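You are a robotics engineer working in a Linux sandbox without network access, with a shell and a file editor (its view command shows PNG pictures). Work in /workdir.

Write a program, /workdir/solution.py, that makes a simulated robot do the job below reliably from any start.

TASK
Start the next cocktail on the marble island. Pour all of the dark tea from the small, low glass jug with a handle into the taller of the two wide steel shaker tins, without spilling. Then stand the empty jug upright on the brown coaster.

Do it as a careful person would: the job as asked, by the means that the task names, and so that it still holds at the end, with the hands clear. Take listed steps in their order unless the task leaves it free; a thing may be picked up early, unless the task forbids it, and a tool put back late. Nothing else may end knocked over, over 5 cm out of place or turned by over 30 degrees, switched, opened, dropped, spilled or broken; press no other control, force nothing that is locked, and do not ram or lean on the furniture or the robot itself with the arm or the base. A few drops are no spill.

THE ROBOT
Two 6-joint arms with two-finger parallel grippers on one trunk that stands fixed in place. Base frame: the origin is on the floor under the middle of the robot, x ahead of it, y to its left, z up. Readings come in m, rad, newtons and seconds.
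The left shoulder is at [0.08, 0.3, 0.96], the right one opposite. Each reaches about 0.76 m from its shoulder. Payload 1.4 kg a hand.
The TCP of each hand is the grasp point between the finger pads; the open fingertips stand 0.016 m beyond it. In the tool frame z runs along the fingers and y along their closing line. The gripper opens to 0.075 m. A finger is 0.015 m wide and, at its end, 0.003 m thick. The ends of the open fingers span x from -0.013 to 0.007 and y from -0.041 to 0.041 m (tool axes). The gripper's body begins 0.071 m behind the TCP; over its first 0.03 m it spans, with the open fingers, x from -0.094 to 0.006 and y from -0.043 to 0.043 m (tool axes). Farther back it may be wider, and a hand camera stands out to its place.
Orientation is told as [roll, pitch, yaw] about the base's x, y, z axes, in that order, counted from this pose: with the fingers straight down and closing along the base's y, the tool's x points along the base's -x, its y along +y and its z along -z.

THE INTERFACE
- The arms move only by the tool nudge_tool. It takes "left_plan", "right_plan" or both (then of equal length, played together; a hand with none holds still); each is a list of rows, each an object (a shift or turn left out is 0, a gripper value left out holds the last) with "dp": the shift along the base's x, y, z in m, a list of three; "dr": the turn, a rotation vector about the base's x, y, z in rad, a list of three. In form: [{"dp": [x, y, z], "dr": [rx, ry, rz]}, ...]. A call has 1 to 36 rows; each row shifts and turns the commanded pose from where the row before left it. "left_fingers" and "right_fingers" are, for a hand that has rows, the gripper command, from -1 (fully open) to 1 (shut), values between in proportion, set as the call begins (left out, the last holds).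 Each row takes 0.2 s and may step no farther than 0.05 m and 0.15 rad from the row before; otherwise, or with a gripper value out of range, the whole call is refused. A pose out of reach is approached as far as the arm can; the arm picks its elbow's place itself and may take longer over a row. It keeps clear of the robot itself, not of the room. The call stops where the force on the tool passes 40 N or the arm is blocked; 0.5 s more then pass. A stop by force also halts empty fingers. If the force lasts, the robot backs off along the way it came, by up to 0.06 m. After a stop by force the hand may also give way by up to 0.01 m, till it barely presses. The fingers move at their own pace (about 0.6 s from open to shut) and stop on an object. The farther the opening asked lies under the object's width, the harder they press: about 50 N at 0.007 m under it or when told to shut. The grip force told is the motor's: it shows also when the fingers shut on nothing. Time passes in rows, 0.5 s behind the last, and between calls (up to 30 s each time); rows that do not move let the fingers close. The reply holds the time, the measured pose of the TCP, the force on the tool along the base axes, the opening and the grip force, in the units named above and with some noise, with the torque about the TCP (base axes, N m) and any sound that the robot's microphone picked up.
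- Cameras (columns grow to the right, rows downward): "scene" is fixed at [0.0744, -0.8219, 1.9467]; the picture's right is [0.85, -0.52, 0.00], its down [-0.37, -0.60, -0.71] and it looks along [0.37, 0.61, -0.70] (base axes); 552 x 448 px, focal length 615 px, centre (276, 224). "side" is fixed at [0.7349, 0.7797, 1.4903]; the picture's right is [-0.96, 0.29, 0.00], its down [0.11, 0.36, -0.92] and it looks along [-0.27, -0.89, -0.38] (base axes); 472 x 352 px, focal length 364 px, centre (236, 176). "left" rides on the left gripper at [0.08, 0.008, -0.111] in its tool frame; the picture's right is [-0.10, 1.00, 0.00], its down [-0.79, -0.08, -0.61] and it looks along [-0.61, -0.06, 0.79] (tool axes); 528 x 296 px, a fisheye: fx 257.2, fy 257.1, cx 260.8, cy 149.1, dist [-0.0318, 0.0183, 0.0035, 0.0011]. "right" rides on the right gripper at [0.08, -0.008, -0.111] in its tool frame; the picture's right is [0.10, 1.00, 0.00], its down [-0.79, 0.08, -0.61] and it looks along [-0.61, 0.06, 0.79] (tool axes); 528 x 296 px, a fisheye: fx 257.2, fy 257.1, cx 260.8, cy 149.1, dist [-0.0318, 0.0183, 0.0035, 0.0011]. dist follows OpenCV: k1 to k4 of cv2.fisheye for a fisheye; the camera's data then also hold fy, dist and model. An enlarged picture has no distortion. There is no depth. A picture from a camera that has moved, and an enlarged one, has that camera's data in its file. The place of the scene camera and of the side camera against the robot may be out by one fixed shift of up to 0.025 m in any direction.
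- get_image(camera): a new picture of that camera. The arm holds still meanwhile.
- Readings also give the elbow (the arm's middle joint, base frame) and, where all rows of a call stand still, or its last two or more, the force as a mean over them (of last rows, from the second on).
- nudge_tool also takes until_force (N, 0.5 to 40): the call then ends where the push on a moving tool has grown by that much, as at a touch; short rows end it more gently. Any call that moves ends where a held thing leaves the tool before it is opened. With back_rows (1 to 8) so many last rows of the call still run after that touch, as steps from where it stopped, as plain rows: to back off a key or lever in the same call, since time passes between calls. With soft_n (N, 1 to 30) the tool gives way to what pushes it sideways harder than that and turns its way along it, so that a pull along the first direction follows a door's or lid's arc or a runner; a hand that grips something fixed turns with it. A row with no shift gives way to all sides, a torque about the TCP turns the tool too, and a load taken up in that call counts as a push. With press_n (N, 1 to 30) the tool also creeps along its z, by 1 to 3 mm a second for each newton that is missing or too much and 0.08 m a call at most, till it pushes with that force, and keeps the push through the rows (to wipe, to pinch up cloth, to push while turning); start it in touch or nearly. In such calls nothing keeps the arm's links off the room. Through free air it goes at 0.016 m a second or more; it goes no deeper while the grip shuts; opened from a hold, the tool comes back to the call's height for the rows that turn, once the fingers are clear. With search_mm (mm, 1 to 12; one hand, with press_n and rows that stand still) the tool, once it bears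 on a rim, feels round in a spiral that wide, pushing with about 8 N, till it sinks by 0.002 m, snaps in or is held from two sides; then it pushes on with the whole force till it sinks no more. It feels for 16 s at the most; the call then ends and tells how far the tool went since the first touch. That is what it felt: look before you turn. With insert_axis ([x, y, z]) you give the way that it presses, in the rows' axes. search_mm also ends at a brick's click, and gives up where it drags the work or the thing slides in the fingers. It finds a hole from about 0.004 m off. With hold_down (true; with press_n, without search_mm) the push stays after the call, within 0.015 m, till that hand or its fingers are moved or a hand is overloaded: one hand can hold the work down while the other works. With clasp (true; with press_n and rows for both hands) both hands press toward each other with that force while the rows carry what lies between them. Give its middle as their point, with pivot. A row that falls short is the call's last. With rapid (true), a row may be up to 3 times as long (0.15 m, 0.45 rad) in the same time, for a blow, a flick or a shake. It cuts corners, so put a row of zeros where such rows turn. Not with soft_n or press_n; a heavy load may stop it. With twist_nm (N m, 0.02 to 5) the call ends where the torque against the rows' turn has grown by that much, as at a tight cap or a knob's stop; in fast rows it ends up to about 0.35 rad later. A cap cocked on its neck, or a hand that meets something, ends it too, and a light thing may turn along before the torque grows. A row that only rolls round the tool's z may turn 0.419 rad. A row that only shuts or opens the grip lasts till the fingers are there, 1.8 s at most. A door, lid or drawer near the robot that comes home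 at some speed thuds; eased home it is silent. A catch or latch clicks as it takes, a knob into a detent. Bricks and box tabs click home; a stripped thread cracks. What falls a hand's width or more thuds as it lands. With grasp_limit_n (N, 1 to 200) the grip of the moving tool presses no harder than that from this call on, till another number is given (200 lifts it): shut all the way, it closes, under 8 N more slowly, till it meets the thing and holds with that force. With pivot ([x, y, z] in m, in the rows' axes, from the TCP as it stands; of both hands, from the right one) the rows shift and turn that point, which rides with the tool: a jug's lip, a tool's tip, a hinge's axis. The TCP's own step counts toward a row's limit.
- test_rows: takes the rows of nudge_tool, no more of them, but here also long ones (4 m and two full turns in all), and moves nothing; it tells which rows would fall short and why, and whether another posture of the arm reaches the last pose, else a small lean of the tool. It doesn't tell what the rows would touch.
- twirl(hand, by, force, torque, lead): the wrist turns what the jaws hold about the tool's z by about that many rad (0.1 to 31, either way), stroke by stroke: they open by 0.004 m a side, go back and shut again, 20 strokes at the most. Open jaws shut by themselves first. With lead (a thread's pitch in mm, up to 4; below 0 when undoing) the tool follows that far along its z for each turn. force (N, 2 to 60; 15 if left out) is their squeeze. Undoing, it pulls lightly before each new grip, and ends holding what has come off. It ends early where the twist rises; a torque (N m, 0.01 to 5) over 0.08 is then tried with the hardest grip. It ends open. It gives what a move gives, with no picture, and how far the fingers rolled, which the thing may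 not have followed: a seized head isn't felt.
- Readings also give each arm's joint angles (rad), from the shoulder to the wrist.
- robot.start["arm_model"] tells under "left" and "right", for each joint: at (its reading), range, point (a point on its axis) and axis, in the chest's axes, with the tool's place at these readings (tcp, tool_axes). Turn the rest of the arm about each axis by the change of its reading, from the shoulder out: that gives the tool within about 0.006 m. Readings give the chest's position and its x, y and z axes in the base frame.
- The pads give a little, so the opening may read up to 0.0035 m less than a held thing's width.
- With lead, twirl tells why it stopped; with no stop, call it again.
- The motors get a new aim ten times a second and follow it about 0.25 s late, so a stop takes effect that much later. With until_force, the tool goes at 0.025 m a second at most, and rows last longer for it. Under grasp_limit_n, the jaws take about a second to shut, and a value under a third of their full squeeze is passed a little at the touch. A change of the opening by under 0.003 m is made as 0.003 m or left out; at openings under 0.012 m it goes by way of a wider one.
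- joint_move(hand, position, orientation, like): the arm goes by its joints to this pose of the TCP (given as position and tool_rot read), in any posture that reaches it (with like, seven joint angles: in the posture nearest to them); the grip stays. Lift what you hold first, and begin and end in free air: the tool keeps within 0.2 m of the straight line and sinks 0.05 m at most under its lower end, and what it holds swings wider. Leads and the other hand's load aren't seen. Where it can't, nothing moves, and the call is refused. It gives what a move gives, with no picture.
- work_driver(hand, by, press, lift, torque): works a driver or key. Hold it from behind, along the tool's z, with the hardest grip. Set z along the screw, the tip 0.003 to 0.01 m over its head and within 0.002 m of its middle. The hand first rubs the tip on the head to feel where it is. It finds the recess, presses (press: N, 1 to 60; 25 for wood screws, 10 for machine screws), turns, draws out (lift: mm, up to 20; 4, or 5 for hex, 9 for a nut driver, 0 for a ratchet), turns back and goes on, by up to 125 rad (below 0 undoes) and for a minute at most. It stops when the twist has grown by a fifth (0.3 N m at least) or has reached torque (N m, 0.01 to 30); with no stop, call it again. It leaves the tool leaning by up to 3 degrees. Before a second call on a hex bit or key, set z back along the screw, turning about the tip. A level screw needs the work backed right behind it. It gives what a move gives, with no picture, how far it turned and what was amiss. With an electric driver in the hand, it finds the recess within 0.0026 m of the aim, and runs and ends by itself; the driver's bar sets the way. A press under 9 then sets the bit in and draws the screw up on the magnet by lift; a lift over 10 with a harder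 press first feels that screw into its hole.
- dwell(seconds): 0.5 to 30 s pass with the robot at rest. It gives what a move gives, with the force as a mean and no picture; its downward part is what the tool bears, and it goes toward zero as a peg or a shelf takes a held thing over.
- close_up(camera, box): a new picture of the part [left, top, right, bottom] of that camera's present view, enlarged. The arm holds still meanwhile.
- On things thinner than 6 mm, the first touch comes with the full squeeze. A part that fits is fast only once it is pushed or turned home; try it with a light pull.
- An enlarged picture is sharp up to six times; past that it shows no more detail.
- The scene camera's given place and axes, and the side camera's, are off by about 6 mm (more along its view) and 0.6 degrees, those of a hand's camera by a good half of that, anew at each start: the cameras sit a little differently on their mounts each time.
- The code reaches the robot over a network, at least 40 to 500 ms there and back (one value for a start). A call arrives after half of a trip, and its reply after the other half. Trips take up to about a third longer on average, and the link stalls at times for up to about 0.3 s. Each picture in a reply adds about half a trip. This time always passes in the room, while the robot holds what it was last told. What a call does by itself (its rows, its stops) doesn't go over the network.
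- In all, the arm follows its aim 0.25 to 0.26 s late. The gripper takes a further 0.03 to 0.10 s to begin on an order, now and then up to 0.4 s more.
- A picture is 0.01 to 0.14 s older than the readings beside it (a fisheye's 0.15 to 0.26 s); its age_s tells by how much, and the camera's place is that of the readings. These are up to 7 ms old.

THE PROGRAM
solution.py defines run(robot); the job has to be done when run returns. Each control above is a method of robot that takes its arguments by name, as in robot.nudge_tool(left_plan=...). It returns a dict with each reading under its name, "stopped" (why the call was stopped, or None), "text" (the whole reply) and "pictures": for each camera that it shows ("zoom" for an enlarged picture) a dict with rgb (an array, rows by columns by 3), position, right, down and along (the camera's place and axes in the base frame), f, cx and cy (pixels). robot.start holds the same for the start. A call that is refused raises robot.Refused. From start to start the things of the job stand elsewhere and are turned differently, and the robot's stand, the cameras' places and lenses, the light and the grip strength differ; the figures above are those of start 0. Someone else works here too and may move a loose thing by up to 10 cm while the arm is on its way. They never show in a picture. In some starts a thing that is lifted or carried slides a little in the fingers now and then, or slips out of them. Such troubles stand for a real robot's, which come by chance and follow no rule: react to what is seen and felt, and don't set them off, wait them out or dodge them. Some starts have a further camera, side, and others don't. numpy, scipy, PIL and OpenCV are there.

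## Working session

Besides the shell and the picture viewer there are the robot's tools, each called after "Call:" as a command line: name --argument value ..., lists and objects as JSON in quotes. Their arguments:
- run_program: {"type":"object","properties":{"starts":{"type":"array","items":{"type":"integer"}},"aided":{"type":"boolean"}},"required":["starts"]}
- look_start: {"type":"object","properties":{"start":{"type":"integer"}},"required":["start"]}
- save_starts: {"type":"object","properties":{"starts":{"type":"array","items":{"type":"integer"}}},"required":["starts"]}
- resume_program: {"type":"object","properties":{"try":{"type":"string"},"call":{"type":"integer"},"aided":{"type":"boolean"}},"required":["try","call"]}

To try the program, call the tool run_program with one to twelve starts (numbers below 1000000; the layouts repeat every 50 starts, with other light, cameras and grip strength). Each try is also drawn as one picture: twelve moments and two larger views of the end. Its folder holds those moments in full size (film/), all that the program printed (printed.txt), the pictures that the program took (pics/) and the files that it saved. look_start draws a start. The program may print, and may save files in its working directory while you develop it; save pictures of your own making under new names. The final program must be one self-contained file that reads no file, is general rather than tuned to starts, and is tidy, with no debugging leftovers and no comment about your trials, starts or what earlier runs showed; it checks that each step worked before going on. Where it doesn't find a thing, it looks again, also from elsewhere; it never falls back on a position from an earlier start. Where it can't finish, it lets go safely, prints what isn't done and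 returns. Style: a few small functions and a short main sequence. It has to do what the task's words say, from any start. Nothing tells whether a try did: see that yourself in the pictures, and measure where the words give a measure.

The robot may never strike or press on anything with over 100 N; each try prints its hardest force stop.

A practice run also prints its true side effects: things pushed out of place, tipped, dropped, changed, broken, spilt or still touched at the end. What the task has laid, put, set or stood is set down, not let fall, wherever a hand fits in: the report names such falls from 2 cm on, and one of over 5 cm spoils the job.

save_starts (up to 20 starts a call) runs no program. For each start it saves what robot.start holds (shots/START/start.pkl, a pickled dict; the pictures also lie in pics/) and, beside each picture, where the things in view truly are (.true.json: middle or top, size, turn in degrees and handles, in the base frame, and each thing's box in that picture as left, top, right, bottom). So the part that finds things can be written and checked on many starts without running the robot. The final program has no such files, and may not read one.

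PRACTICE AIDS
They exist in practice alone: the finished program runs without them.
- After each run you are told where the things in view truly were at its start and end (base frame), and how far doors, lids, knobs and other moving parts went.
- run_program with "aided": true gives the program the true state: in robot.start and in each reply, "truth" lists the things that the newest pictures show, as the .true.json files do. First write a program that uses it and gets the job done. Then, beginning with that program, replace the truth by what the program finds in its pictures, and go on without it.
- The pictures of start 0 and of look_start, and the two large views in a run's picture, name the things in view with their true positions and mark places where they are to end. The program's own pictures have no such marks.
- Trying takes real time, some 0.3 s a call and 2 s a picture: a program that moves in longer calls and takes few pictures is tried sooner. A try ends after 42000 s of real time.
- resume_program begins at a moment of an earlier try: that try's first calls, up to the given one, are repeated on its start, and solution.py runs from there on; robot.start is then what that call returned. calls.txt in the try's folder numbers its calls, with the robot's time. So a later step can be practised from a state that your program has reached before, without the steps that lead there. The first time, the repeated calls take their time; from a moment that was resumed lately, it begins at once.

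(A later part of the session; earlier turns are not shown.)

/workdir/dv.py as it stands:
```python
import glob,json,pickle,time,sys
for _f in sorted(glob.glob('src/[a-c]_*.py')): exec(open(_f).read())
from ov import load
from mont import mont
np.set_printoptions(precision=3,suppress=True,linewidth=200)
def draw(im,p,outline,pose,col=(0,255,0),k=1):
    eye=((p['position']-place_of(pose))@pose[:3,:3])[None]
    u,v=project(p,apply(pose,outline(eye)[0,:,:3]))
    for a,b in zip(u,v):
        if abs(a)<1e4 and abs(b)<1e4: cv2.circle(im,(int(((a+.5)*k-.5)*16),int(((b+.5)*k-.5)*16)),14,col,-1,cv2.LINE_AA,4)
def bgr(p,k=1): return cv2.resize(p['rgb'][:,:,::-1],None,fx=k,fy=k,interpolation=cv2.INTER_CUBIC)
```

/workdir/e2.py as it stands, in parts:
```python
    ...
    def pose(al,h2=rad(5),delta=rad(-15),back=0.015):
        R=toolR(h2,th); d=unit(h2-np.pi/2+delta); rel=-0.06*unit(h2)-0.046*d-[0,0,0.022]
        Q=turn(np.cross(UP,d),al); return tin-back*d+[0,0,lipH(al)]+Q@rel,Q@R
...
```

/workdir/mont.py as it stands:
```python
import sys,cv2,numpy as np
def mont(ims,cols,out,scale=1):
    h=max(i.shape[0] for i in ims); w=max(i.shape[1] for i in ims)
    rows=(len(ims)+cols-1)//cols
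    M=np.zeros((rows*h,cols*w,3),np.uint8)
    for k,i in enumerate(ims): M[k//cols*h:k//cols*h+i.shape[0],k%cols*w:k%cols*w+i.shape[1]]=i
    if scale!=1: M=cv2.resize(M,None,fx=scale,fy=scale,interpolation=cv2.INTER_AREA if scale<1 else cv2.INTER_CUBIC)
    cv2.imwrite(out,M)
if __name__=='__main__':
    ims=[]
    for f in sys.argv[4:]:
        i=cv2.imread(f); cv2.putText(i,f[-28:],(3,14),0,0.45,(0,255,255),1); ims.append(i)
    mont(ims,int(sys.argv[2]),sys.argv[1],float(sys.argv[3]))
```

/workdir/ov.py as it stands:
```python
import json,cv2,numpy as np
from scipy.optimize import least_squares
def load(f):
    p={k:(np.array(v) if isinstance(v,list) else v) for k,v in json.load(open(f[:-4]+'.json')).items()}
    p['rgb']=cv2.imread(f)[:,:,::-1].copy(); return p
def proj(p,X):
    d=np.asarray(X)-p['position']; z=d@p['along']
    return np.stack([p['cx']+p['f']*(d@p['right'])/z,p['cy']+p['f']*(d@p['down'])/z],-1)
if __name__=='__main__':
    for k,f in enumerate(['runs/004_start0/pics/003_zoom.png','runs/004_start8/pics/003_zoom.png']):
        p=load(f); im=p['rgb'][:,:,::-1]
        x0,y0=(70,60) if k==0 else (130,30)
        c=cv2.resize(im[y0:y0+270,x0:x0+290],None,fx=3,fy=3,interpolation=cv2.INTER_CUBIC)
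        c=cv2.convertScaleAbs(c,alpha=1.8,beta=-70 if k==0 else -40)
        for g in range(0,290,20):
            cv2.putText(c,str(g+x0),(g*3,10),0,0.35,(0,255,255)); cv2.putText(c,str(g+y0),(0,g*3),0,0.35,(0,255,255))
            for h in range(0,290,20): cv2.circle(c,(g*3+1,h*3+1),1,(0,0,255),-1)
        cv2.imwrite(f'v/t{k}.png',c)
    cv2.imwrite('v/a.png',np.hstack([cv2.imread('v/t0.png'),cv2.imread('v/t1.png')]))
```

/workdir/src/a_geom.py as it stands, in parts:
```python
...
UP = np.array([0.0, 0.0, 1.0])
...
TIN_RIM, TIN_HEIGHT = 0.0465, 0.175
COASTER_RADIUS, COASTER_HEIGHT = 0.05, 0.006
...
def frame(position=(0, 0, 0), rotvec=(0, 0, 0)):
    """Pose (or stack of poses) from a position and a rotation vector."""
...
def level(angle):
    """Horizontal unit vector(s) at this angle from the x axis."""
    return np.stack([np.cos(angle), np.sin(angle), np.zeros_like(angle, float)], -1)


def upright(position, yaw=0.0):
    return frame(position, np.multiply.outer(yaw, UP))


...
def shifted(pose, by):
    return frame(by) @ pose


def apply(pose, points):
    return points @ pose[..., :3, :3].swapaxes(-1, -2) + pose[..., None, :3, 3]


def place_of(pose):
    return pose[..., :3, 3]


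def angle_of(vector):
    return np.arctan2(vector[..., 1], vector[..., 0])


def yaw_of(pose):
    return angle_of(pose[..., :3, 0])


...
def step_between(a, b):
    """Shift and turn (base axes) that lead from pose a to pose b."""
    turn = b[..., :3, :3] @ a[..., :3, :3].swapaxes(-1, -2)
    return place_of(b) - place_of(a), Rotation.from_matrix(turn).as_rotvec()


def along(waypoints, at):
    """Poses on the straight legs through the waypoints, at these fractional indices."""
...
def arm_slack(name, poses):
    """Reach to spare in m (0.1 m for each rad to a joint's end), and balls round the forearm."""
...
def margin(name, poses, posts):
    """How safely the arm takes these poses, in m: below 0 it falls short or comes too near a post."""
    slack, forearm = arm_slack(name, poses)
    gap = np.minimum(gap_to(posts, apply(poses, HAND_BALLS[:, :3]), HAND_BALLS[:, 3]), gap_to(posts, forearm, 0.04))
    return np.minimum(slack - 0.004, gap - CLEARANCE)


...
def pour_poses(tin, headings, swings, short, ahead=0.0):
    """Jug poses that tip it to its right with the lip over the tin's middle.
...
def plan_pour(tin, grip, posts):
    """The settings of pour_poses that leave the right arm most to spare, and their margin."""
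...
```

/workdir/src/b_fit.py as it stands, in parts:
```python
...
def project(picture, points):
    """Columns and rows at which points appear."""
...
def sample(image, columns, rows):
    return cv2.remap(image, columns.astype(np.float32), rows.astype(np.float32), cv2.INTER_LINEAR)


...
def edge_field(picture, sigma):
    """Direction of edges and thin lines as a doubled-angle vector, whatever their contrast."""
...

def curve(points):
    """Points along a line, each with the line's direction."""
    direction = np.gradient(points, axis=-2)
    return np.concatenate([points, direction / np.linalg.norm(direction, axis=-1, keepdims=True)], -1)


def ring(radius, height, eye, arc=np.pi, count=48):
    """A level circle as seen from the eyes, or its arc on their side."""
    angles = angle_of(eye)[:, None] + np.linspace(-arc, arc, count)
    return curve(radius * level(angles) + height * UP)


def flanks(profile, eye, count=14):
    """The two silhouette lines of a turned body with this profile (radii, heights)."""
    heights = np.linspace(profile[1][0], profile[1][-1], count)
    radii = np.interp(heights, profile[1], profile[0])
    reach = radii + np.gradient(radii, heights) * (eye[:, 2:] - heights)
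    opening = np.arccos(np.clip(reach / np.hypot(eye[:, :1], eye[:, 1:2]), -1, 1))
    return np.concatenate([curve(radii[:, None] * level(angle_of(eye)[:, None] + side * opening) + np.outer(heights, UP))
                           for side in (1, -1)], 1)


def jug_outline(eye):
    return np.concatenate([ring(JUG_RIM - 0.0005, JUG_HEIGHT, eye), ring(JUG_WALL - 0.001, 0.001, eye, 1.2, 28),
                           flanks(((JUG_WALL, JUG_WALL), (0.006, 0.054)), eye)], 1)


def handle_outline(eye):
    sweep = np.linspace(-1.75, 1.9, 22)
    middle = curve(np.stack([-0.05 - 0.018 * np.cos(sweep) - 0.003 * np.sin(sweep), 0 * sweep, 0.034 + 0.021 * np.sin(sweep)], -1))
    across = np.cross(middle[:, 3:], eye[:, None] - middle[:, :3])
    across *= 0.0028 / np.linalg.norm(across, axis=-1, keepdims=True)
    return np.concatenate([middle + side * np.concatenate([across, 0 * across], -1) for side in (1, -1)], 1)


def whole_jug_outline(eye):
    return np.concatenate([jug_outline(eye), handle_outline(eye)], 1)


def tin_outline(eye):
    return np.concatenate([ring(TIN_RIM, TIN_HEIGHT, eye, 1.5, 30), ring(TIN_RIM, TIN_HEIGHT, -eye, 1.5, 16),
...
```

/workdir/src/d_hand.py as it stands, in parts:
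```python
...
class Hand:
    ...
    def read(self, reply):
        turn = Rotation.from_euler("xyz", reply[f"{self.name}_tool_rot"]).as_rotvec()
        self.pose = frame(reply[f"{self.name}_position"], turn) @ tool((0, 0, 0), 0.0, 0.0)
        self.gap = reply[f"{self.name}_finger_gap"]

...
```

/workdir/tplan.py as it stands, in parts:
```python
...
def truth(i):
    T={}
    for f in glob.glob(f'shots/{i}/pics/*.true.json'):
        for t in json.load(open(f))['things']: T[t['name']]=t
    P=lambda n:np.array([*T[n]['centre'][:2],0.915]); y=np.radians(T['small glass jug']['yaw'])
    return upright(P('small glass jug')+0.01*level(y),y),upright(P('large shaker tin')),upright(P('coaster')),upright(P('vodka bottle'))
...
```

Call:
resume_program --try "009_start5" --call 62 --aided true

```text
start 5: the program ran to its end; ended at 170 s after 68 calls; force stops 0; side effects: none; picture: runs/010_start5/film.png
truly, at the start (base frame, m): small glass jug middle [0.638, 0.004, 0.948], turned 90.0 degrees; large shaker tin middle [0.609, -0.142, 1.003], turned -156.0 degrees; coaster middle [0.536, 0.23, 0.918], turned 30.0 degrees; vodka bottle middle [0.68, 0.293, 1.067], turned 82.0 degrees; tall cocktail glass middle [0.65, -0.473, 0.994], turned 90.0 degrees; ice cube middle [0.635, -0.467, 1.054], turned 71.0 degrees; ice cube middle [0.665, -0.464, 1.055], turned -56.0 degrees; tall cocktail glass middle [0.646, -0.572, 0.994], turned 90.0 degrees; long bar spoon middle [0.807, 0.123, 0.921], turned -175.0 degrees; wooden cork stopper middle [0.68, 0.293, 1.219], turned 82.0 degrees; steel jigger middle [0.814, 0.172, 0.976], turned 90.0 degrees; black napkin middle [0.778, 0.076, 0.917], its own corners [[0.871, 0.01, 0.916], [0.872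, 0.016, 0.917], [0.864, 0.014, 0.918], [0.864, 0.016, 0.919]], 26% lying open
truly, at the end (base frame, m): small glass jug middle [0.595, 0.041, 0.948], turned 60.0 degrees; large shaker tin middle [0.609, -0.142, 1.003], turned -156.0 degrees; coaster middle [0.536, 0.23, 0.918], turned 30.0 degrees; black napkin middle [0.778, 0.076, 0.917], its own corners [[0.871, 0.01, 0.916], [0.872, 0.016, 0.917], [0.864, 0.014, 0.918], [0.864, 0.016, 0.919]], 26% lying open; small shaker tin middle [0.796, -0.037, 0.977], turned 90.0 degrees; long bar spoon middle [0.807, 0.123, 0.921], turned -175.0 degrees; wide glass lid middle [0.809, 0.066, 0.935], turned 90.0 degrees; island barware drawer middle [0.748, -0.025, 0.763], slid to 0.0 (shut 0.0, open 0.4); steel jigger middle [0.814, 0.172, 0.976], turned 90.0 degrees; vodka bottle middle [0.68, 0.293, 1.067], turned 82.0 degrees; sugar syrup cup middle [0.841, -0.194, 0.965], turned 90.0 degrees; blueberry middle [0.902, -0.028, 0.932], turned 165.0 degrees; blueberry middle [0.903, -0.041, 0.929], turned -41.0 degrees; blueberry middle [0.914, -0.02, 0.927], turned -133.0 degrees; blueberry middle [0.913, -0.051, 0.927], turned 85.0 degrees; blueberry middle [0.918, -0.005, 0.929], turned 53.0 degrees
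truly, parts that move: island barware drawer slides from 0 (shut) to 400 (open) mm: 0 at the start, 0 to 0 on the way, 0 at the end
shut 0.0065 49.8 [0.578, 0.029, 0.949]
   4 0.0065 49.6 [-4.2, -1.4, -3.8] [0.575, 0.027, 0.95] 2 None
   9 0.0065 50.0 [-2.3, -1.2, -4.3] [0.569, 0.023, 0.952] 5 None
   29 0.0065 50.5 [-0.6, -1.1, -5.1] [0.571, 0.023, 0.969] 8 None
shut 0.0067 49.8 [0.581, 0.032, 0.949]
   3 0.0067 49.8 [-0.9, -0.7, -2.9] [0.577, 0.03, 0.95] 2 None
   9 0.0067 49.3 [-4.1, -2.0, -4.5] [0.57, 0.026, 0.953] 5 None
   26 0.0067 49.5 [-2.0, -1.5, -3.5] [0.572, 0.026, 0.969] 5 None
shut 0.0067 49.8 [0.584, 0.036, 0.949]
   4 0.0067 49.3 [-3.0, -2.2, -3.3] [0.58, 0.033, 0.95] 2 None
   12 0.0067 49.9 [-4.8, -2.2, -4.2] [0.576, 0.03, 0.956] 4 None
   32 0.0067 49.7 [-4.2, -1.4, -3.9] [0.578, 0.031, 0.976] 4 None
shut 0.0067 50.3 [0.59, 0.038, 0.949]
   4 0.0067 49.7 [-3.0, -1.6, -3.0] [0.586, 0.036, 0.95] 2 None
   11 0.0067 49.6 [-3.6, -2.2, -4.7] [0.579, 0.033, 0.955] 5 None
   32 0.0067 49.8 [-4.5, -2.7, -6.0] [0.58, 0.031, 0.971] 10 None
```

```bash
cd /workdir && cat > t4.py <<'EOF'
exec(open('dv.py').read())
from tplan import truth
L=pickle.load(open('runs/009_start1/log.pkl','rb')); e=L[-1]
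jug,tin,co,bo=truth(1); posts=[(*place_of(tin)[:2],TIN_RIM,1.09)]
opt,m=plan_pour(tin,e['grip'],posts); P=pour_poses(tin,*opt)@e['grip']
beside=shifted(P[0],0.09*level(yaw_of(P[0]@np.linalg.inv(e['grip']))+np.radians(115)))
print(opt,m,margin('right',beside,posts),margin('right',e['pose'],posts),arm_slack('right',along([e['pose'],beside],np.linspace(0,1,8)))[0])
EOF
python3 t4.py
```

```text
((np.float64(-0.5871542676936311), np.float64(-0.5871542676936311)), (np.float64(-0.3490658503988659), np.float64(-0.08726646259971647)), 0.0) 0.009432701634003254 -0.035005819867602206 0.03115566607251638 [ 0.09   0.111  0.116  0.103  0.082  0.052  0.015 -0.031]
```

```bash
cd /workdir && python3 - <<'EOF'
s=open('src/b_fit.py').read()
head=s[:s.index('def curve(points):')]
new='''def curve(points):
    """Points along a line, each with the line's direction."""
    direction = np.gradient(points, axis=0)
    return np.hstack([points, direction / np.linalg.norm(direction, axis=1, keepdims=True)])


def ring(radius, height, eye, arc=np.pi, count=48):
    """A level circle, or its arc on the side of the eye."""
    return curve(radius * level(angle_of(eye) + np.linspace(-arc, arc, count)) + height * UP)


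def flanks(radii, heights, eye, count):
    """The two silhouette lines of a turned body with this profile."""
    z = np.linspace(heights[0], heights[-1], count)
    radius = np.interp(z, heights, radii)
    opening = np.arccos(np.clip((radius + np.gradient(radius, z) * (eye[2] - z)) / np.hypot(*eye[:2]), -1, 1))
    return np.vstack([curve(radius[:, None] * level(angle_of(eye) + side * opening) + np.outer(z, UP)) for side in (1, -1)])


S = dict(rim_r=0.0452, rim_z=0.0655, foot_r=0.039, foot_z=0.0005, wall0=0.041, wall1=0.041, tea_r=0.039, tea_br=0.038, tea_z=0.003,
         hx=-0.05, hw=0.018, hs=0.003, hz=0.034, hh=0.021, hr=0.0028,
         t0=0.034, t1=0.039, t2=0.0435, t3=0.046, trim=0.046, tfoot=0.033, co_r=0.05, co_b=0.05)


def glass_outline(eye):
    return np.vstack([ring(S["rim_r"], S["rim_z"], eye), ring(S["foot_r"], S["foot_z"], eye, 1.2, 24),
                      flanks((S["wall0"], S["wall1"]), (0.006, 0.054), eye, 14)])


def tea_outline(eye):
    return np.vstack([ring(S["tea_br"], S["tea_z"], eye, 1.2, 24), flanks((S["tea_r"], S["tea_r"]), (0.006, 0.022), eye, 8)])


def handle_outline(eye):
    sweep = np.linspace(-1.75, 1.9, 20)
    middle = curve(np.stack([S["hx"] - S["hw"] * np.cos(sweep) - S["hs"] * np.sin(sweep), 0 * sweep, S["hz"] + S["hh"] * np.sin(sweep)], 1))
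    across = np.cross(middle[:, 3:], eye - middle[:, :3])
    across = np.pad(S["hr"] * across / np.linalg.norm(across, axis=1, keepdims=True), ((0, 0), (0, 3)))
    return np.vstack([middle + across, middle - across])


def tin_outline(eye):
    rim = ring(S["trim"], TIN_HEIGHT, eye, np.pi if eye[2] > TIN_HEIGHT else 1.4, 64)
    return np.vstack([rim, flanks((S["t0"], S["t1"], S["t2"], S["t3"]), (0.01, 0.06, 0.12, 0.172), eye, 16), ring(S["tfoot"], 0.0, eye, 1.2, 10)])


def coaster_outline(eye):
    return np.vstack([ring(S["co_r"], COASTER_HEIGHT, -eye, 1.45, 24), ring(S["co_b"], 0.0, eye, 1.45, 24)])


def lines_of(outlines, picture, pose):
    """The outlines of a thing at this pose, in its own frame, as this picture's camera sees them."""
    eye = (picture["position"] - place_of(pose)) @ pose[:3, :3]
    return np.vstack([outline(eye) for outline in outlines])


def agreement(picture, field, lines, poses):
    """How well the lines at each pose lie on the picture's edges: about 0 by chance, 1 at best."""
    u, v = project(picture, apply(poses, lines[:, :3]))
    u2, v2 = project(picture, apply(poses[:1], np.stack([lines[:, :3], lines[:, :3] + 0.001 * lines[:, 3:]])))
    doubled = 2 * np.arctan2(v2[1] - v2[0], u2[1] - u2[0])
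    seen = sample(field, u, v)
    return (seen[..., 0] @ np.cos(doubled) + seen[..., 1] @ np.sin(doubled)) / len(lines)


def fit(picture, outlines, guess, spread, pivot=(0, 0, 0)):
    """The pose near the guess whose outlines fit the picture best, and their agreement.

    spread gives the expected errors along and about the thing's own axes, turns about the pivot.
    """
    def poses_at(offsets):
        steps = offsets * spread
        return guess @ frame(pivot + steps[:, :3], steps[:, 3:]) @ frame(np.negative(pivot))

    random = np.random.default_rng(0)
    blur = np.clip(0.15 * max(spread[:3]) * picture["f"] / np.linalg.norm(place_of(guess) - picture["position"]), 1.5, 5.0)
    offsets = np.vstack([np.zeros(6), random.normal(size=(8000, 6))])
    for sigma in np.geomspace(blur, 0.8, 6):
        field, lines = edge_field(picture, sigma), lines_of(outlines, picture, poses_at(offsets[:1])[0])
        for _ in range(4):
            score = agreement(picture, field, lines, poses_at(offsets))
            order = np.argsort(0.004 * (offsets ** 2).sum(1) / sigma - score)[:60]
            best, quality = offsets[order], score[order[0]]
            parents, a, b = best[random.integers(len(best), size=(3, 600))]
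            offsets = np.vstack([best, parents + random.uniform(0, 0.8, (600, 1)) * (a - b) + 0.01 * sigma * random.normal(size=(600, 6))])
    return poses_at(best[:1])[0], quality
'''
open('src/b_fit.py','w').write(head+new)
EOF
cat > dv.py <<'EOF'
import glob,json,pickle,time,sys
for _f in sorted(glob.glob('src/[a-c]_*.py')): exec(open(_f).read())
from ov import load
from mont import mont
np.set_printoptions(precision=3,suppress=True,linewidth=200)
def draw(im,p,outlines,pose,col=(0,255,0),k=1):
    u,v=project(p,apply(pose,lines_of(outlines,p,pose)[:,:3]))
    for a,b in zip(u,v):
        if abs(a)<1e4 and abs(b)<1e4: cv2.circle(im,(int(((a+.5)*k-.5)*16),int(((b+.5)*k-.5)*16)),14,col,-1,cv2.LINE_AA,4)
def bgr(p,k=1): return cv2.resize(p['rgb'][:,:,::-1],None,fx=k,fy=k,interpolation=cv2.INTER_CUBIC)
def true_poses(T):
    P=lambda n:np.array([*T[n]['centre'][:2],0.915]); j=T['small glass jug']; y=np.radians(j['yaw'])
    return {'jug':upright(np.array(j['centre'])-0.0333*UP+0.01*level(y),y),'tin':upright(P('large shaker tin')),'co':upright(P('coaster'))}
def logs(pattern):
    for f in sorted(glob.glob(f'runs/{pattern}/log.pkl')):
        for e in pickle.load(open(f,'rb')): e['run']=f.split('/')[1]; yield e
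def tile(p,outlines,pose,text,size=320):
    k=size/p['rgb'].shape[1]; im=bgr(p,k)
    if pose is not None: draw(im,p,outlines,pose,k=k)
    if p['down'][2]>0: im=im[::-1,::-1].copy()
    cv2.putText(im,text,(3,14),0,0.42,(0,255,255),1); return im
EOF
cat > t5.py <<'EOF'
exec(open('dv.py').read())
D=[];ims=[]
t0=time.time()
for e in logs('009*'):
    full=e['tag'] not in('empty','end','look_empty')
    for k,z in e['zoom'].items():
        if z is None or k not in('jug','tin','co') or not (e['tag'] in('survey','turned','empty','end') or e['tag'].startswith('look')): continue
        T=true_poses(e['truth'])[k]; fixed=e['camera'] in('scene','side')
        O={'jug':[glass_outline,handle_outline]+[tea_outline]*full,'tin':[tin_outline],'co':[coaster_outline]}[k]
        sp=np.array([.02,.02,.02,.005,.005,.03]) if fixed else np.array([.015,.015,.02,.04,.04,.03])
        F,q=fit(z,O,T,sp,(0,0,0.1 if k=='tin' else 0.03))
        d=(place_of(F)-place_of(T))*1000; r=np.degrees(step_between(T,F)[1])
        D.append(dict(run=e['run'],tag=e['tag'],cam=e['camera'],k=k,z=z,F=F,T=T,q=q,full=full))
        if e['tag'] in('survey','look_survey'): print(e['run'][-2:],e['camera'],k,d.round(),r.round(1) if not fixed else '',round(q,2))
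pickle.dump(D,open('v/D.pkl','wb')); print(len(D),time.time()-t0)
EOF
python3 t5.py | column -c 200
```

```text
bash: column: command not found
Exception ignored on flushing sys.stdout:
BrokenPipeError: [Errno 32] Broken pipe
```

```bash
cd /workdir && python3 t5.py > v/out.txt; sort -k2,3 -s v/out.txt | paste - - 
```

```text
89 17.201950311660767	t1 left co [  8. -11.  20.] [ 0.4 -1.3 -1.6] 0.59
t2 left co [  9. -14.  22.] [-2.1 -3.3 -1.6] 0.66	t3 left co [ -1.  -1. -18.] [0.3 2.7 1. ] 0.64
t4 left co [-11.  10. -14.] [-0.   2.6 -0.7] 0.61	t6 left co [10.  1.  6.] [-0.5 -1.  -0.2] 0.67
t1 left jug [18. -9. 21.] [-1.1 -3.4 -0.6] 0.41	t2 left jug [ 10. -14.  37.] [-2.  -5.2  1. ] 0.37
t3 left jug [-10.  -0. -17.] [-0.   1.1  0.3] 0.46	t4 left jug [ -7.  12. -14.] [-0.7  1.6  0.2] 0.37
t5 left jug [  9. -14.   2.] [-3.9  0.3 -0.1] 0.37	t6 left jug [23. -4.  2.] [1.  2.  0.3] 0.4
t1 left tin [  9. -10.  25.] [ 3.3 -0.1 -0.4] 0.45	t2 left tin [-64. -22.  45.] [ 5.1 -4.4 -0.8] 0.3
t3 left tin [-19.  -9. -22.] [ 0.4  2.4 -0.8] 0.41	t4 left tin [ -3.   5. -19.] [-0.5  2.9 -1.7] 0.26
t5 left tin [-55. -44.  33.] [1.7 2.3 2. ] 0.22	t6 left tin [ 33. -14.  -3.] [-0.4 -0.4 -0.9] 0.15
t1 right co [ 4. 11. 18.] [ 0.9 -1.9  0.2] 0.68	t2 right co [11. 18. 10.] [ 2.3  0.7 -1. ] 0.62
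t3 right co [30. 15. 45.] [ 2.5 -4.7  1.1] 0.67	t4 right co [17. 15. 21.] [ 1.7 -1.9 -0.9] 0.67
t5 right co [ -0.  -4. -13.] [-0.3  1.5 -1.9] 0.63	t6 right co [-5. 12.  5.] [ 0.1 -0.5 -0.4] 0.69
t1 right jug [ 8. 13. 18.] [-1.  -1.6  1.2] 0.42	t2 right jug [ 7. 17.  3.] [ 3.3 -0.7 -0.3] 0.36
t3 right jug [45. 29. 18.] [-0.5  0.4 -0.9] 0.42	t4 right jug [14. 15. 16.] [-0.9 -1.5  1.7] 0.42
t5 right jug [  6.   1. -18.] [-0.7  0.9  1.8] 0.37	t6 right jug [ 4. 10.  7.] [ 1.6 -0.2 -0.7] 0.43
t1 right tin [21.  9.  8.] [ 1.  -2.3 -0.7] 0.43	t2 right tin [14. 13. -5.] [ 2.2  0.3 -0.6] 0.52
t3 right tin [18. 13. 26.] [ 2.8 -4.4 -0.9] 0.49	t4 right tin [17. 15.  4.] [ 1.   8.  -0.2] 0.32
t5 right tin [ -4.  -8. -11.] [-0.3  1.6 -0.4] 0.38	t6 right tin [12. 13.  5.] [ 0.1 -1.8 -0.6] 0.27
t1 scene co [13.  5.  6.]  0.61	t2 scene co [ 14.   1. -11.]  0.63
t3 scene co [-9.  1. -2.]  0.53	t4 scene co [  6. -17.   9.]  0.59
t5 scene co [-8. 12. 31.]  0.49	t6 scene co [ -3. -28.  12.]  0.53
t1 scene jug [14.  3. 15.]  0.33	t2 scene jug [ 8.  1. -7.]  0.38
t3 scene jug [-4.  5.  1.]  0.39	t4 scene jug [13. -6.  2.]  0.36
t5 scene jug [-20.  36.   5.]  0.35	t6 scene jug [ 10. -15.  -1.]  0.38
t1 scene tin [16.  1.  6.]  0.55	t2 scene tin [ 16.  -7. -13.]  0.56
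t3 scene tin [-10.   3.  -7.]  0.6	t4 scene tin [ 12. -11.   4.]  0.59
t5 scene tin [-24.  37. -10.]  0.59	t6 scene tin [ 10. -12.  -8.]  0.6
t1 side jug [ 8.  5. -4.]  0.42	t2 side jug [-4. 16. -1.]  0.39
t3 side jug [-10. -23. -33.]  0.2	t4 side jug [  7. -13.  -6.]  0.29
t5 side jug [-18.  26.   4.]  0.34	t6 side jug [-1. -6. -7.]  0.37
t1 side tin [ -1.  -0. -10.]  0.52	t2 side tin [-7. 19. -6.]  0.5
t3 side tin [-8. -3. -6.]  0.44	t4 side tin [ -4. -20. -10.]  0.52
t5 side tin [-17.  21.   4.]  0.5	t6 side tin [-7. -5. -8.]  0.49
```

```bash
cd /workdir && cat > t6.py <<'EOF'
exec(open('dv.py').read())
D=pickle.load(open('v/D.pkl','rb'))
ims=[]
for d in D:
    if d['tag'] in('survey','look_survey') and ((d['k']=='jug' and d['cam'] in('scene','right') and d['run'][-1] in '235') or (d['k']=='tin' and d['cam'] in('left','right') and d['run'][-1] in '246')):
        O={'jug':[glass_outline,handle_outline,tea_outline],'tin':[tin_outline]}[d['k']]
        ims.append((d['k'],tile(d['z'],O,d['F'],f"{d['run'][-1]} {d['cam']} {d['q']:.2f}",400)))
mont([i for k,i in sorted(ims,key=lambda a:a[0])],4,'v/a.png')
EOF
python3 t6.py
```

```text
(no output)
```

View /workdir/v/a.png

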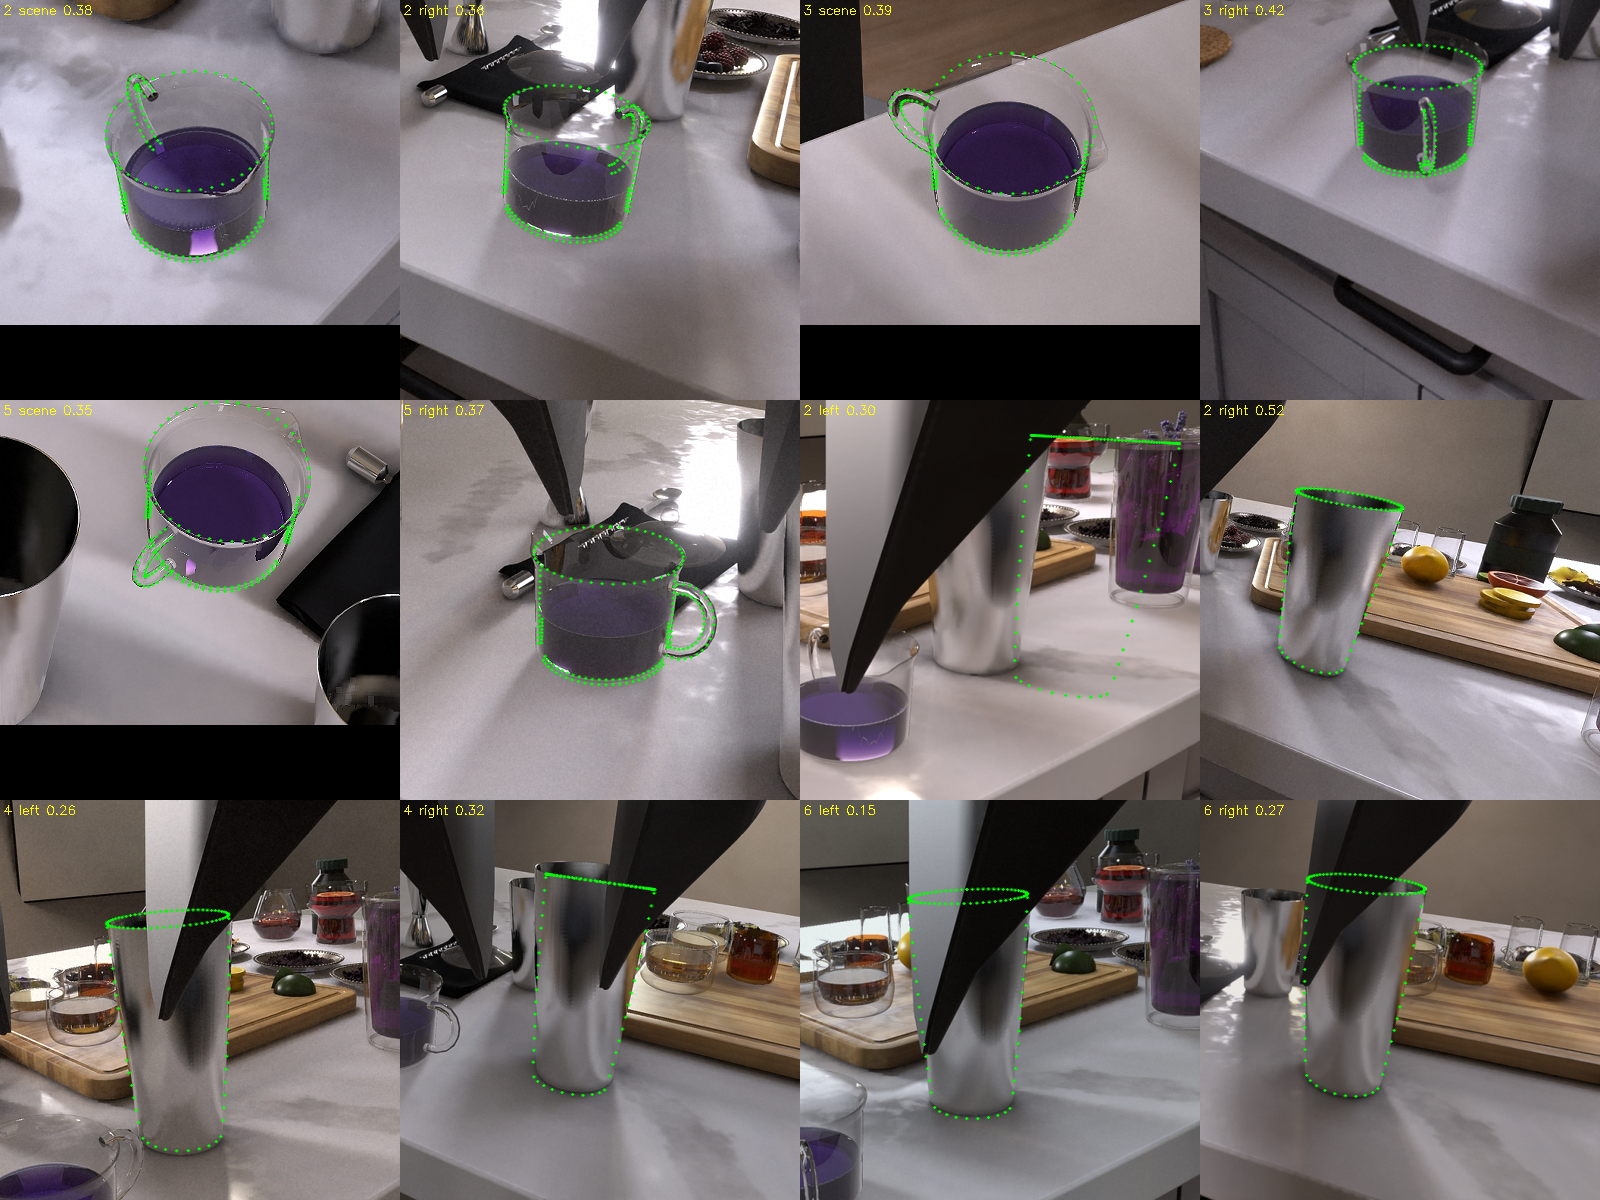

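```bash
cd /workdir && cat > t6.py <<'EOF'
exec(open('dv.py').read())
D=pickle.load(open('v/D.pkl','rb'))
def heat(items,make,rs,zs):
    H=np.zeros((len(zs),len(rs)))
    for d in items:
        p,F=d['z'],d['F']; f=edge_field(p,0.5); eye=(p['position']-place_of(F))@F[:3,:3]
        for i,z in enumerate(zs):
            for j,r in enumerate(rs): H[i,j]+=agreement(p,f,make(r,z,eye),F[None])[0]
    return H/len(items)
J=[d for d in D if d['k']=='jug' and d['q']>0.33 and not (d['run'][-1]=='3' and d['cam']=='right')]
full=[d for d in J if d['full']][::2]; print(len(J),len(full))
np.set_printoptions(precision=0,suppress=True,linewidth=250)
rs=np.arange(0.037,0.0471,0.0005); zs=np.arange(0.004,0.066,0.006)
print('flank r',(rs*1e4).round()); H=heat(full,lambda r,z,eye:flanks((r,r),(z-0.002,z+0.002),eye,3),rs,zs)
for z,h in zip(zs,H): print(round(z*1000),(h*100).round().astype(int))
rs=np.arange(0.042,0.0471,0.0005); zs=np.arange(0.0635,0.0681,0.00075)
print('rim r',(rs*1e4).round()); H=heat(full,lambda r,z,eye:ring(r,z,eye),rs,zs)
for z,h in zip(zs,H): print(round(z*1e4),(h*100).round().astype(int))
rs=np.arange(0.035,0.0421,0.0005); zs=np.arange(-0.001,0.0051,0.00075)
print('foot r',(rs*1e4).round()); H=heat(full,lambda r,z,eye:ring(r,z,eye,1.2,20),rs,zs)
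for z,h in zip(zs,H): print(round(z*1e4),(h*100).round().astype(int))
T=[d for d in D if d['k']=='tin' and d['q']>0.42]
rs=np.arange(0.031,0.0481,0.001); zs=np.array([0.005,0.012,0.025,0.04,0.06,0.08,0.1,0.12,0.14,0.16,0.17])
print('tin r',(rs*1e4).round()); H=heat(T,lambda r,z,eye:flanks((r-0.0002,r+0.0002),(z-0.003,z+0.003),eye,3),rs,zs)
for z,h in zip(zs,H): print(round(z*1000),(h*100).round().astype(int))
for d in D:
    if d['k']=='jug' and d['cam']=='scene' and d['tag']=='survey':
        zs=np.arange(0.015,0.056,0.0005); h=heat([d],lambda r,z,eye:ring(r,z,eye),[0.039],zs)[:,0]; print(d['run'],'level',zs[h.argmax()].round(4),h.max().round(2))
EOF
python3 t6.py
```

```text
38 17
flank r [370. 375. 380. 385. 390. 395. 400. 405. 410. 415. 420. 425. 430. 435. 440. 445. 450. 455. 460. 465. 470.]
4 [42 44 46 43 41 38 40 45 33 14  5  2 -1 -4 -3 -3 -3 -2 -4 -4 -3]
10 [46 47 49 49 45 41 42 48 48 31 14  7  2 -2 -2 -3 -4 -4 -4 -3 -3]
16 [46 48 49 52 49 46 41 46 51 43 27 13  9  2 -3 -4 -3 -3 -2 -2 -2]
22 [39 39 42 45 49 49 45 42 48 47 38 21 10  5 -1 -4 -5 -4 -4 -3 -4]
28 [29 33 35 37 43 45 44 42 43 48 36 27 16  9  1 -3 -6 -8 -7 -5 -5]
34 [ 20  20  23  26  33  40  42  44  41  42  39  30  22   9   0  -8 -12 -13 -13 -14 -14]
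40 [ 19  20  20  20  21  24  33  37  37  33  40  34  28  16   4  -4 -10 -13 -15 -16 -14]
46 [ 16  19  21  22  22  23  24  31  33  36  35  35  26  23  15   5  -4 -12 -14 -14 -14]
52 [ 2  8 14 17 21 24 25 25 27 31 33 32 29 31 31 26 17  8  1 -5 -7]
58 [11 13 12 14 20 22 20 25 29 30 26 23 20 23 24 29 28 23 17 13  5]
64 [ 3  3  6  8 16 18 19 20 19 15 13 14 12 14 14 18 23 31 27 27 21]
rim r [420. 425. 430. 435. 440. 445. 450. 455. 460. 465. 470.]
635 [15 15 17 18 18 18 20 23 24 24 21]
642 [14 15 16 18 19 22 24 26 27 27 22]
650 [12 13 14 16 20 26 30 30 28 27 24]
658 [10 11 13 15 18 22 29 31 29 26 23]
665 [10 11 13 15 17 19 22 25 26 25 24]
672 [11 12 13 14 14 15 18 20 21 21 22]
680 [11 13 13 12 12 13 14 15 16 19 19]
foot r [350. 355. 360. 365. 370. 375. 380. 385. 390. 395. 400. 405. 410. 415. 420.]
-10 [38 37 33 32 32 34 35 33 30 27 24 22 19 16 14]
-2 [38 40 38 31 28 28 33 35 34 30 27 26 24 20 17]
5 [39 42 45 41 32 25 24 31 36 33 29 28 27 25 22]
13 [37 40 45 49 46 34 23 22 30 34 31 28 28 28 26]
20 [30 35 40 46 54 51 36 23 22 28 31 28 27 27 26]
28 [21 25 31 37 46 57 55 39 25 24 28 29 27 26 25]
35 [14 17 21 26 34 45 57 55 41 30 29 28 26 24 24]
42 [12 12 14 18 24 31 42 53 52 42 35 33 30 25 22]
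50 [12 12 12 13 16 21 29 40 48 46 39 36 35 33 28]
tin r [310. 320. 330. 340. 350. 360. 370. 380. 390. 400. 410. 420. 430. 440. 450. 460. 470. 480.]
5 [ 8 12 25 44 14  6 10 13 14 12  8  5  4  4  2 -2 -4 -5]
12 [14 16 22 41 35  7  6 10 10  9  8  7  9  4  3  2  1 -2]
25 [16 23 22 28 41 34  3  1  3  3  1 -1  1  0 -3 -5 -6 -4]
40 [20 20 24 26 32 46 48  9 -3 -5 -5 -7 -6 -7 -6 -4 -7 -6]
60 [ 27  34  34  25  24  26  32  44  38   3  -8  -8  -9  -9  -7  -9 -10  -9]
80 [ 26  31  28  27  29  31  31  28  37  50  29   4  -7 -11 -11 -11 -10 -10]
100 [ 26  26  28  29  32  29  29  26  34  35  39  50  15  -7 -12 -11 -10 -16]
120 [27 24 23 23 23 26 28 31 33 34 31 30 47 46  9 -5 -7 -7]
140 [32 29 33 30 27 26 26 29 33 38 34 28 27 40 55 22  0 -4]
160 [24 19 19 21 24 26 21 15 16 20 18 20 31 35 38 52 21 -4]
170 [16 15 15 16 21 22 14  4  1  5  3  1  1 13 40 44 37 10]
009_start1 level 0.0265 0.46
009_start2 level 0.027 0.5
009_start3 level 0.031 0.45
009_start4 level 0.0355 0.35
009_start5 level 0.031 0.39
009_start6 level 0.0265 0.48
```

```bash
cd /workdir && python3 - <<'EOF'
s=open('src/b_fit.py').read()
a=s.index('S = dict('); b=s.index('def lines_of')
s=s[:a]+'''S = dict(hx=-0.05, hw=0.018, hs=0.003, hz=0.034, hh=0.021, hr=0.0028, sa=0.006, sb=0.0, sw=0.5, sp=1.5)


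def glass_outline(eye):
    return np.vstack([ring(0.0455, 0.0655, eye), ring(0.0388, 0.0003, eye, 1.2, 24),
                      flanks((0.0406, 0.0412, 0.042, 0.0432, 0.0447), (0.005, 0.016, 0.04, 0.052, 0.058), eye, 16)])


def tea_outline(eye):
    return np.vstack([ring(0.0378, 0.003, eye, 1.2, 24), flanks((0.038, 0.0392), (0.005, 0.024), eye, 8)])


def handle_outline(eye):
    """The two sides of the handle's loop, and the spout."""
    sweep = np.linspace(-1.75, 1.9, 20)
    middle = curve(np.stack([S["hx"] - S["hw"] * np.cos(sweep) - S["hs"] * np.sin(sweep), 0 * sweep, S["hz"] + S["hh"] * np.sin(sweep)], 1))
    across = np.cross(middle[:, 3:], eye - middle[:, :3])
    across = np.pad(S["hr"] * across / np.linalg.norm(across, axis=1, keepdims=True), ((0, 0), (0, 3)))
    angles = np.linspace(-0.3, 0.3, 14)
    bulge = np.maximum(1 - abs(angles) / S["sw"], 0) ** S["sp"]
    spout = curve((0.0455 + S["sa"] * bulge)[:, None] * level(angles) + np.outer(0.0655 - S["sb"] * bulge, UP))
    return np.vstack([middle + across, middle - across, spout])


def tin_outline(eye):
    rim = ring(0.046, TIN_HEIGHT, eye, np.pi if eye[2] > TIN_HEIGHT else 1.4, 64)
    return np.vstack([rim, flanks((0.034, 0.0384, 0.0435, 0.045, 0.0462), (0.008, 0.06, 0.12, 0.14, 0.17), eye, 16)])


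def coaster_outline(eye):
    return np.vstack([ring(COASTER_RADIUS, COASTER_HEIGHT, -eye, 1.45, 24), ring(COASTER_RADIUS, 0.0, eye, 1.45, 24)])


'''+s[b:]
open('src/b_fit.py','w').write(s)
EOF
python3 t5.py > v/out.txt; grep jug v/out.txt | sort -k2,3 -s | paste - - ; cat > t6.py <<'EOF'
exec(open('dv.py').read())
from scipy.optimize import minimize
D=pickle.load(open('v/D.pkl','rb'))
J=[d for d in D if d['k']=='jug' and d['q']>0.35]; print(len(J))
for d in J: d['f']=edge_field(d['z'],0.9)
keys=list(S); x0=np.array([S[k] for k in keys]); sc=np.array([.001,.001,.001,.001,.001,.0004,.002,.002,.1,.3])
def cost(x):
    S.update(zip(keys,x0+x*sc))
    return -np.mean([agreement(d['z'],d['f'],lines_of([handle_outline],d['z'],d['F']),d['F'][None])[0] for d in J])
print(cost(0*x0))
r=minimize(cost,0*x0,method='Powell',options=dict(maxfev=1500,xtol=0.02)); print(cost(r.x),{k:round(float(v),4) for k,v in S.items()})
ims=[]
for d in J:
    if d['cam'] in('scene','side') and len(ims)<8 and d['tag'] in ('turned','empty'):
        p=d['z']; im=bgr(p,1.6); draw(im,p,[handle_outline],d['F'],k=1.6); u,v=project(p,place_of(d['F'])+0.033*UP); u,v=int(np.clip(u*1.6,250,im.shape[1]-250)),int(np.clip(v*1.6,200,im.shape[0]-200))
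        ims.append(im[v-200:v+200,u-250:u+250])
mont(ims[:6],3,'v/a.png')
EOF
python3 t6.py
```

```text
t1 left jug [15. -7. 23.] [-1.4 -3.2 -0.2] 0.42	t2 left jug [  9. -13.  37.] [-1.9 -4.8  0.8] 0.38
t3 left jug [-11.   0. -16.] [-0.4  1.3  0.2] 0.43	t4 left jug [ -9.  13. -13.] [-0.9  2.1 -0. ] 0.37
t5 left jug [  6. -11.   2.] [-5.   1.7 -1. ] 0.36	t6 left jug [24. -2.  7.] [-0.  -2.6  1.2] 0.41
t1 right jug [ 9. 14. 17.] [-0.4 -1.5  1.4] 0.4	t2 right jug [ 6. 17.  3.] [ 3.2 -0.5 -0.3] 0.38
t3 right jug [45. 29. 16.] [-1.5  1.5 -0.8] 0.41	t4 right jug [12. 13. 19.] [ 1.3 -1.9  2.3] 0.42
t5 right jug [ -2.  -3. -11.] [ 0.2 -0.4  0.8] 0.36	t6 right jug [ 6. 11.  6.] [ 0.7 -1.1 -1.2] 0.41
t1 scene jug [ 33.  29. -28.]  0.31	t2 scene jug [ 11.  -1. -11.]  0.41
t3 scene jug [-7.  6. -5.]  0.38	t4 scene jug [19.  3. -8.]  0.34
t5 scene jug [-20.  36.   4.]  0.34	t6 scene jug [ 10. -15.  -3.]  0.37
t1 side jug [ 7.  5. -5.]  0.42	t2 side jug [-3. 15.  0.]  0.4
t3 side jug [-10. -21. -31.]  0.19	t4 side jug [  0. -12.  -8.]  0.31
t5 side jug [-13.  21.   9.]  0.34	t6 side jug [-13.   2. -17.]  0.36
31
-0.28812018902393893
-0.3195009496218037 {'hx': -0.0502, 'hw': 0.0182, 'hs': 0.0033, 'hz': 0.0344, 'hh': 0.0204, 'hr': 0.003, 'sa': 0.0096, 'sb': 0.0003, 'sw': 0.4271, 'sp': 1.2657}
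```

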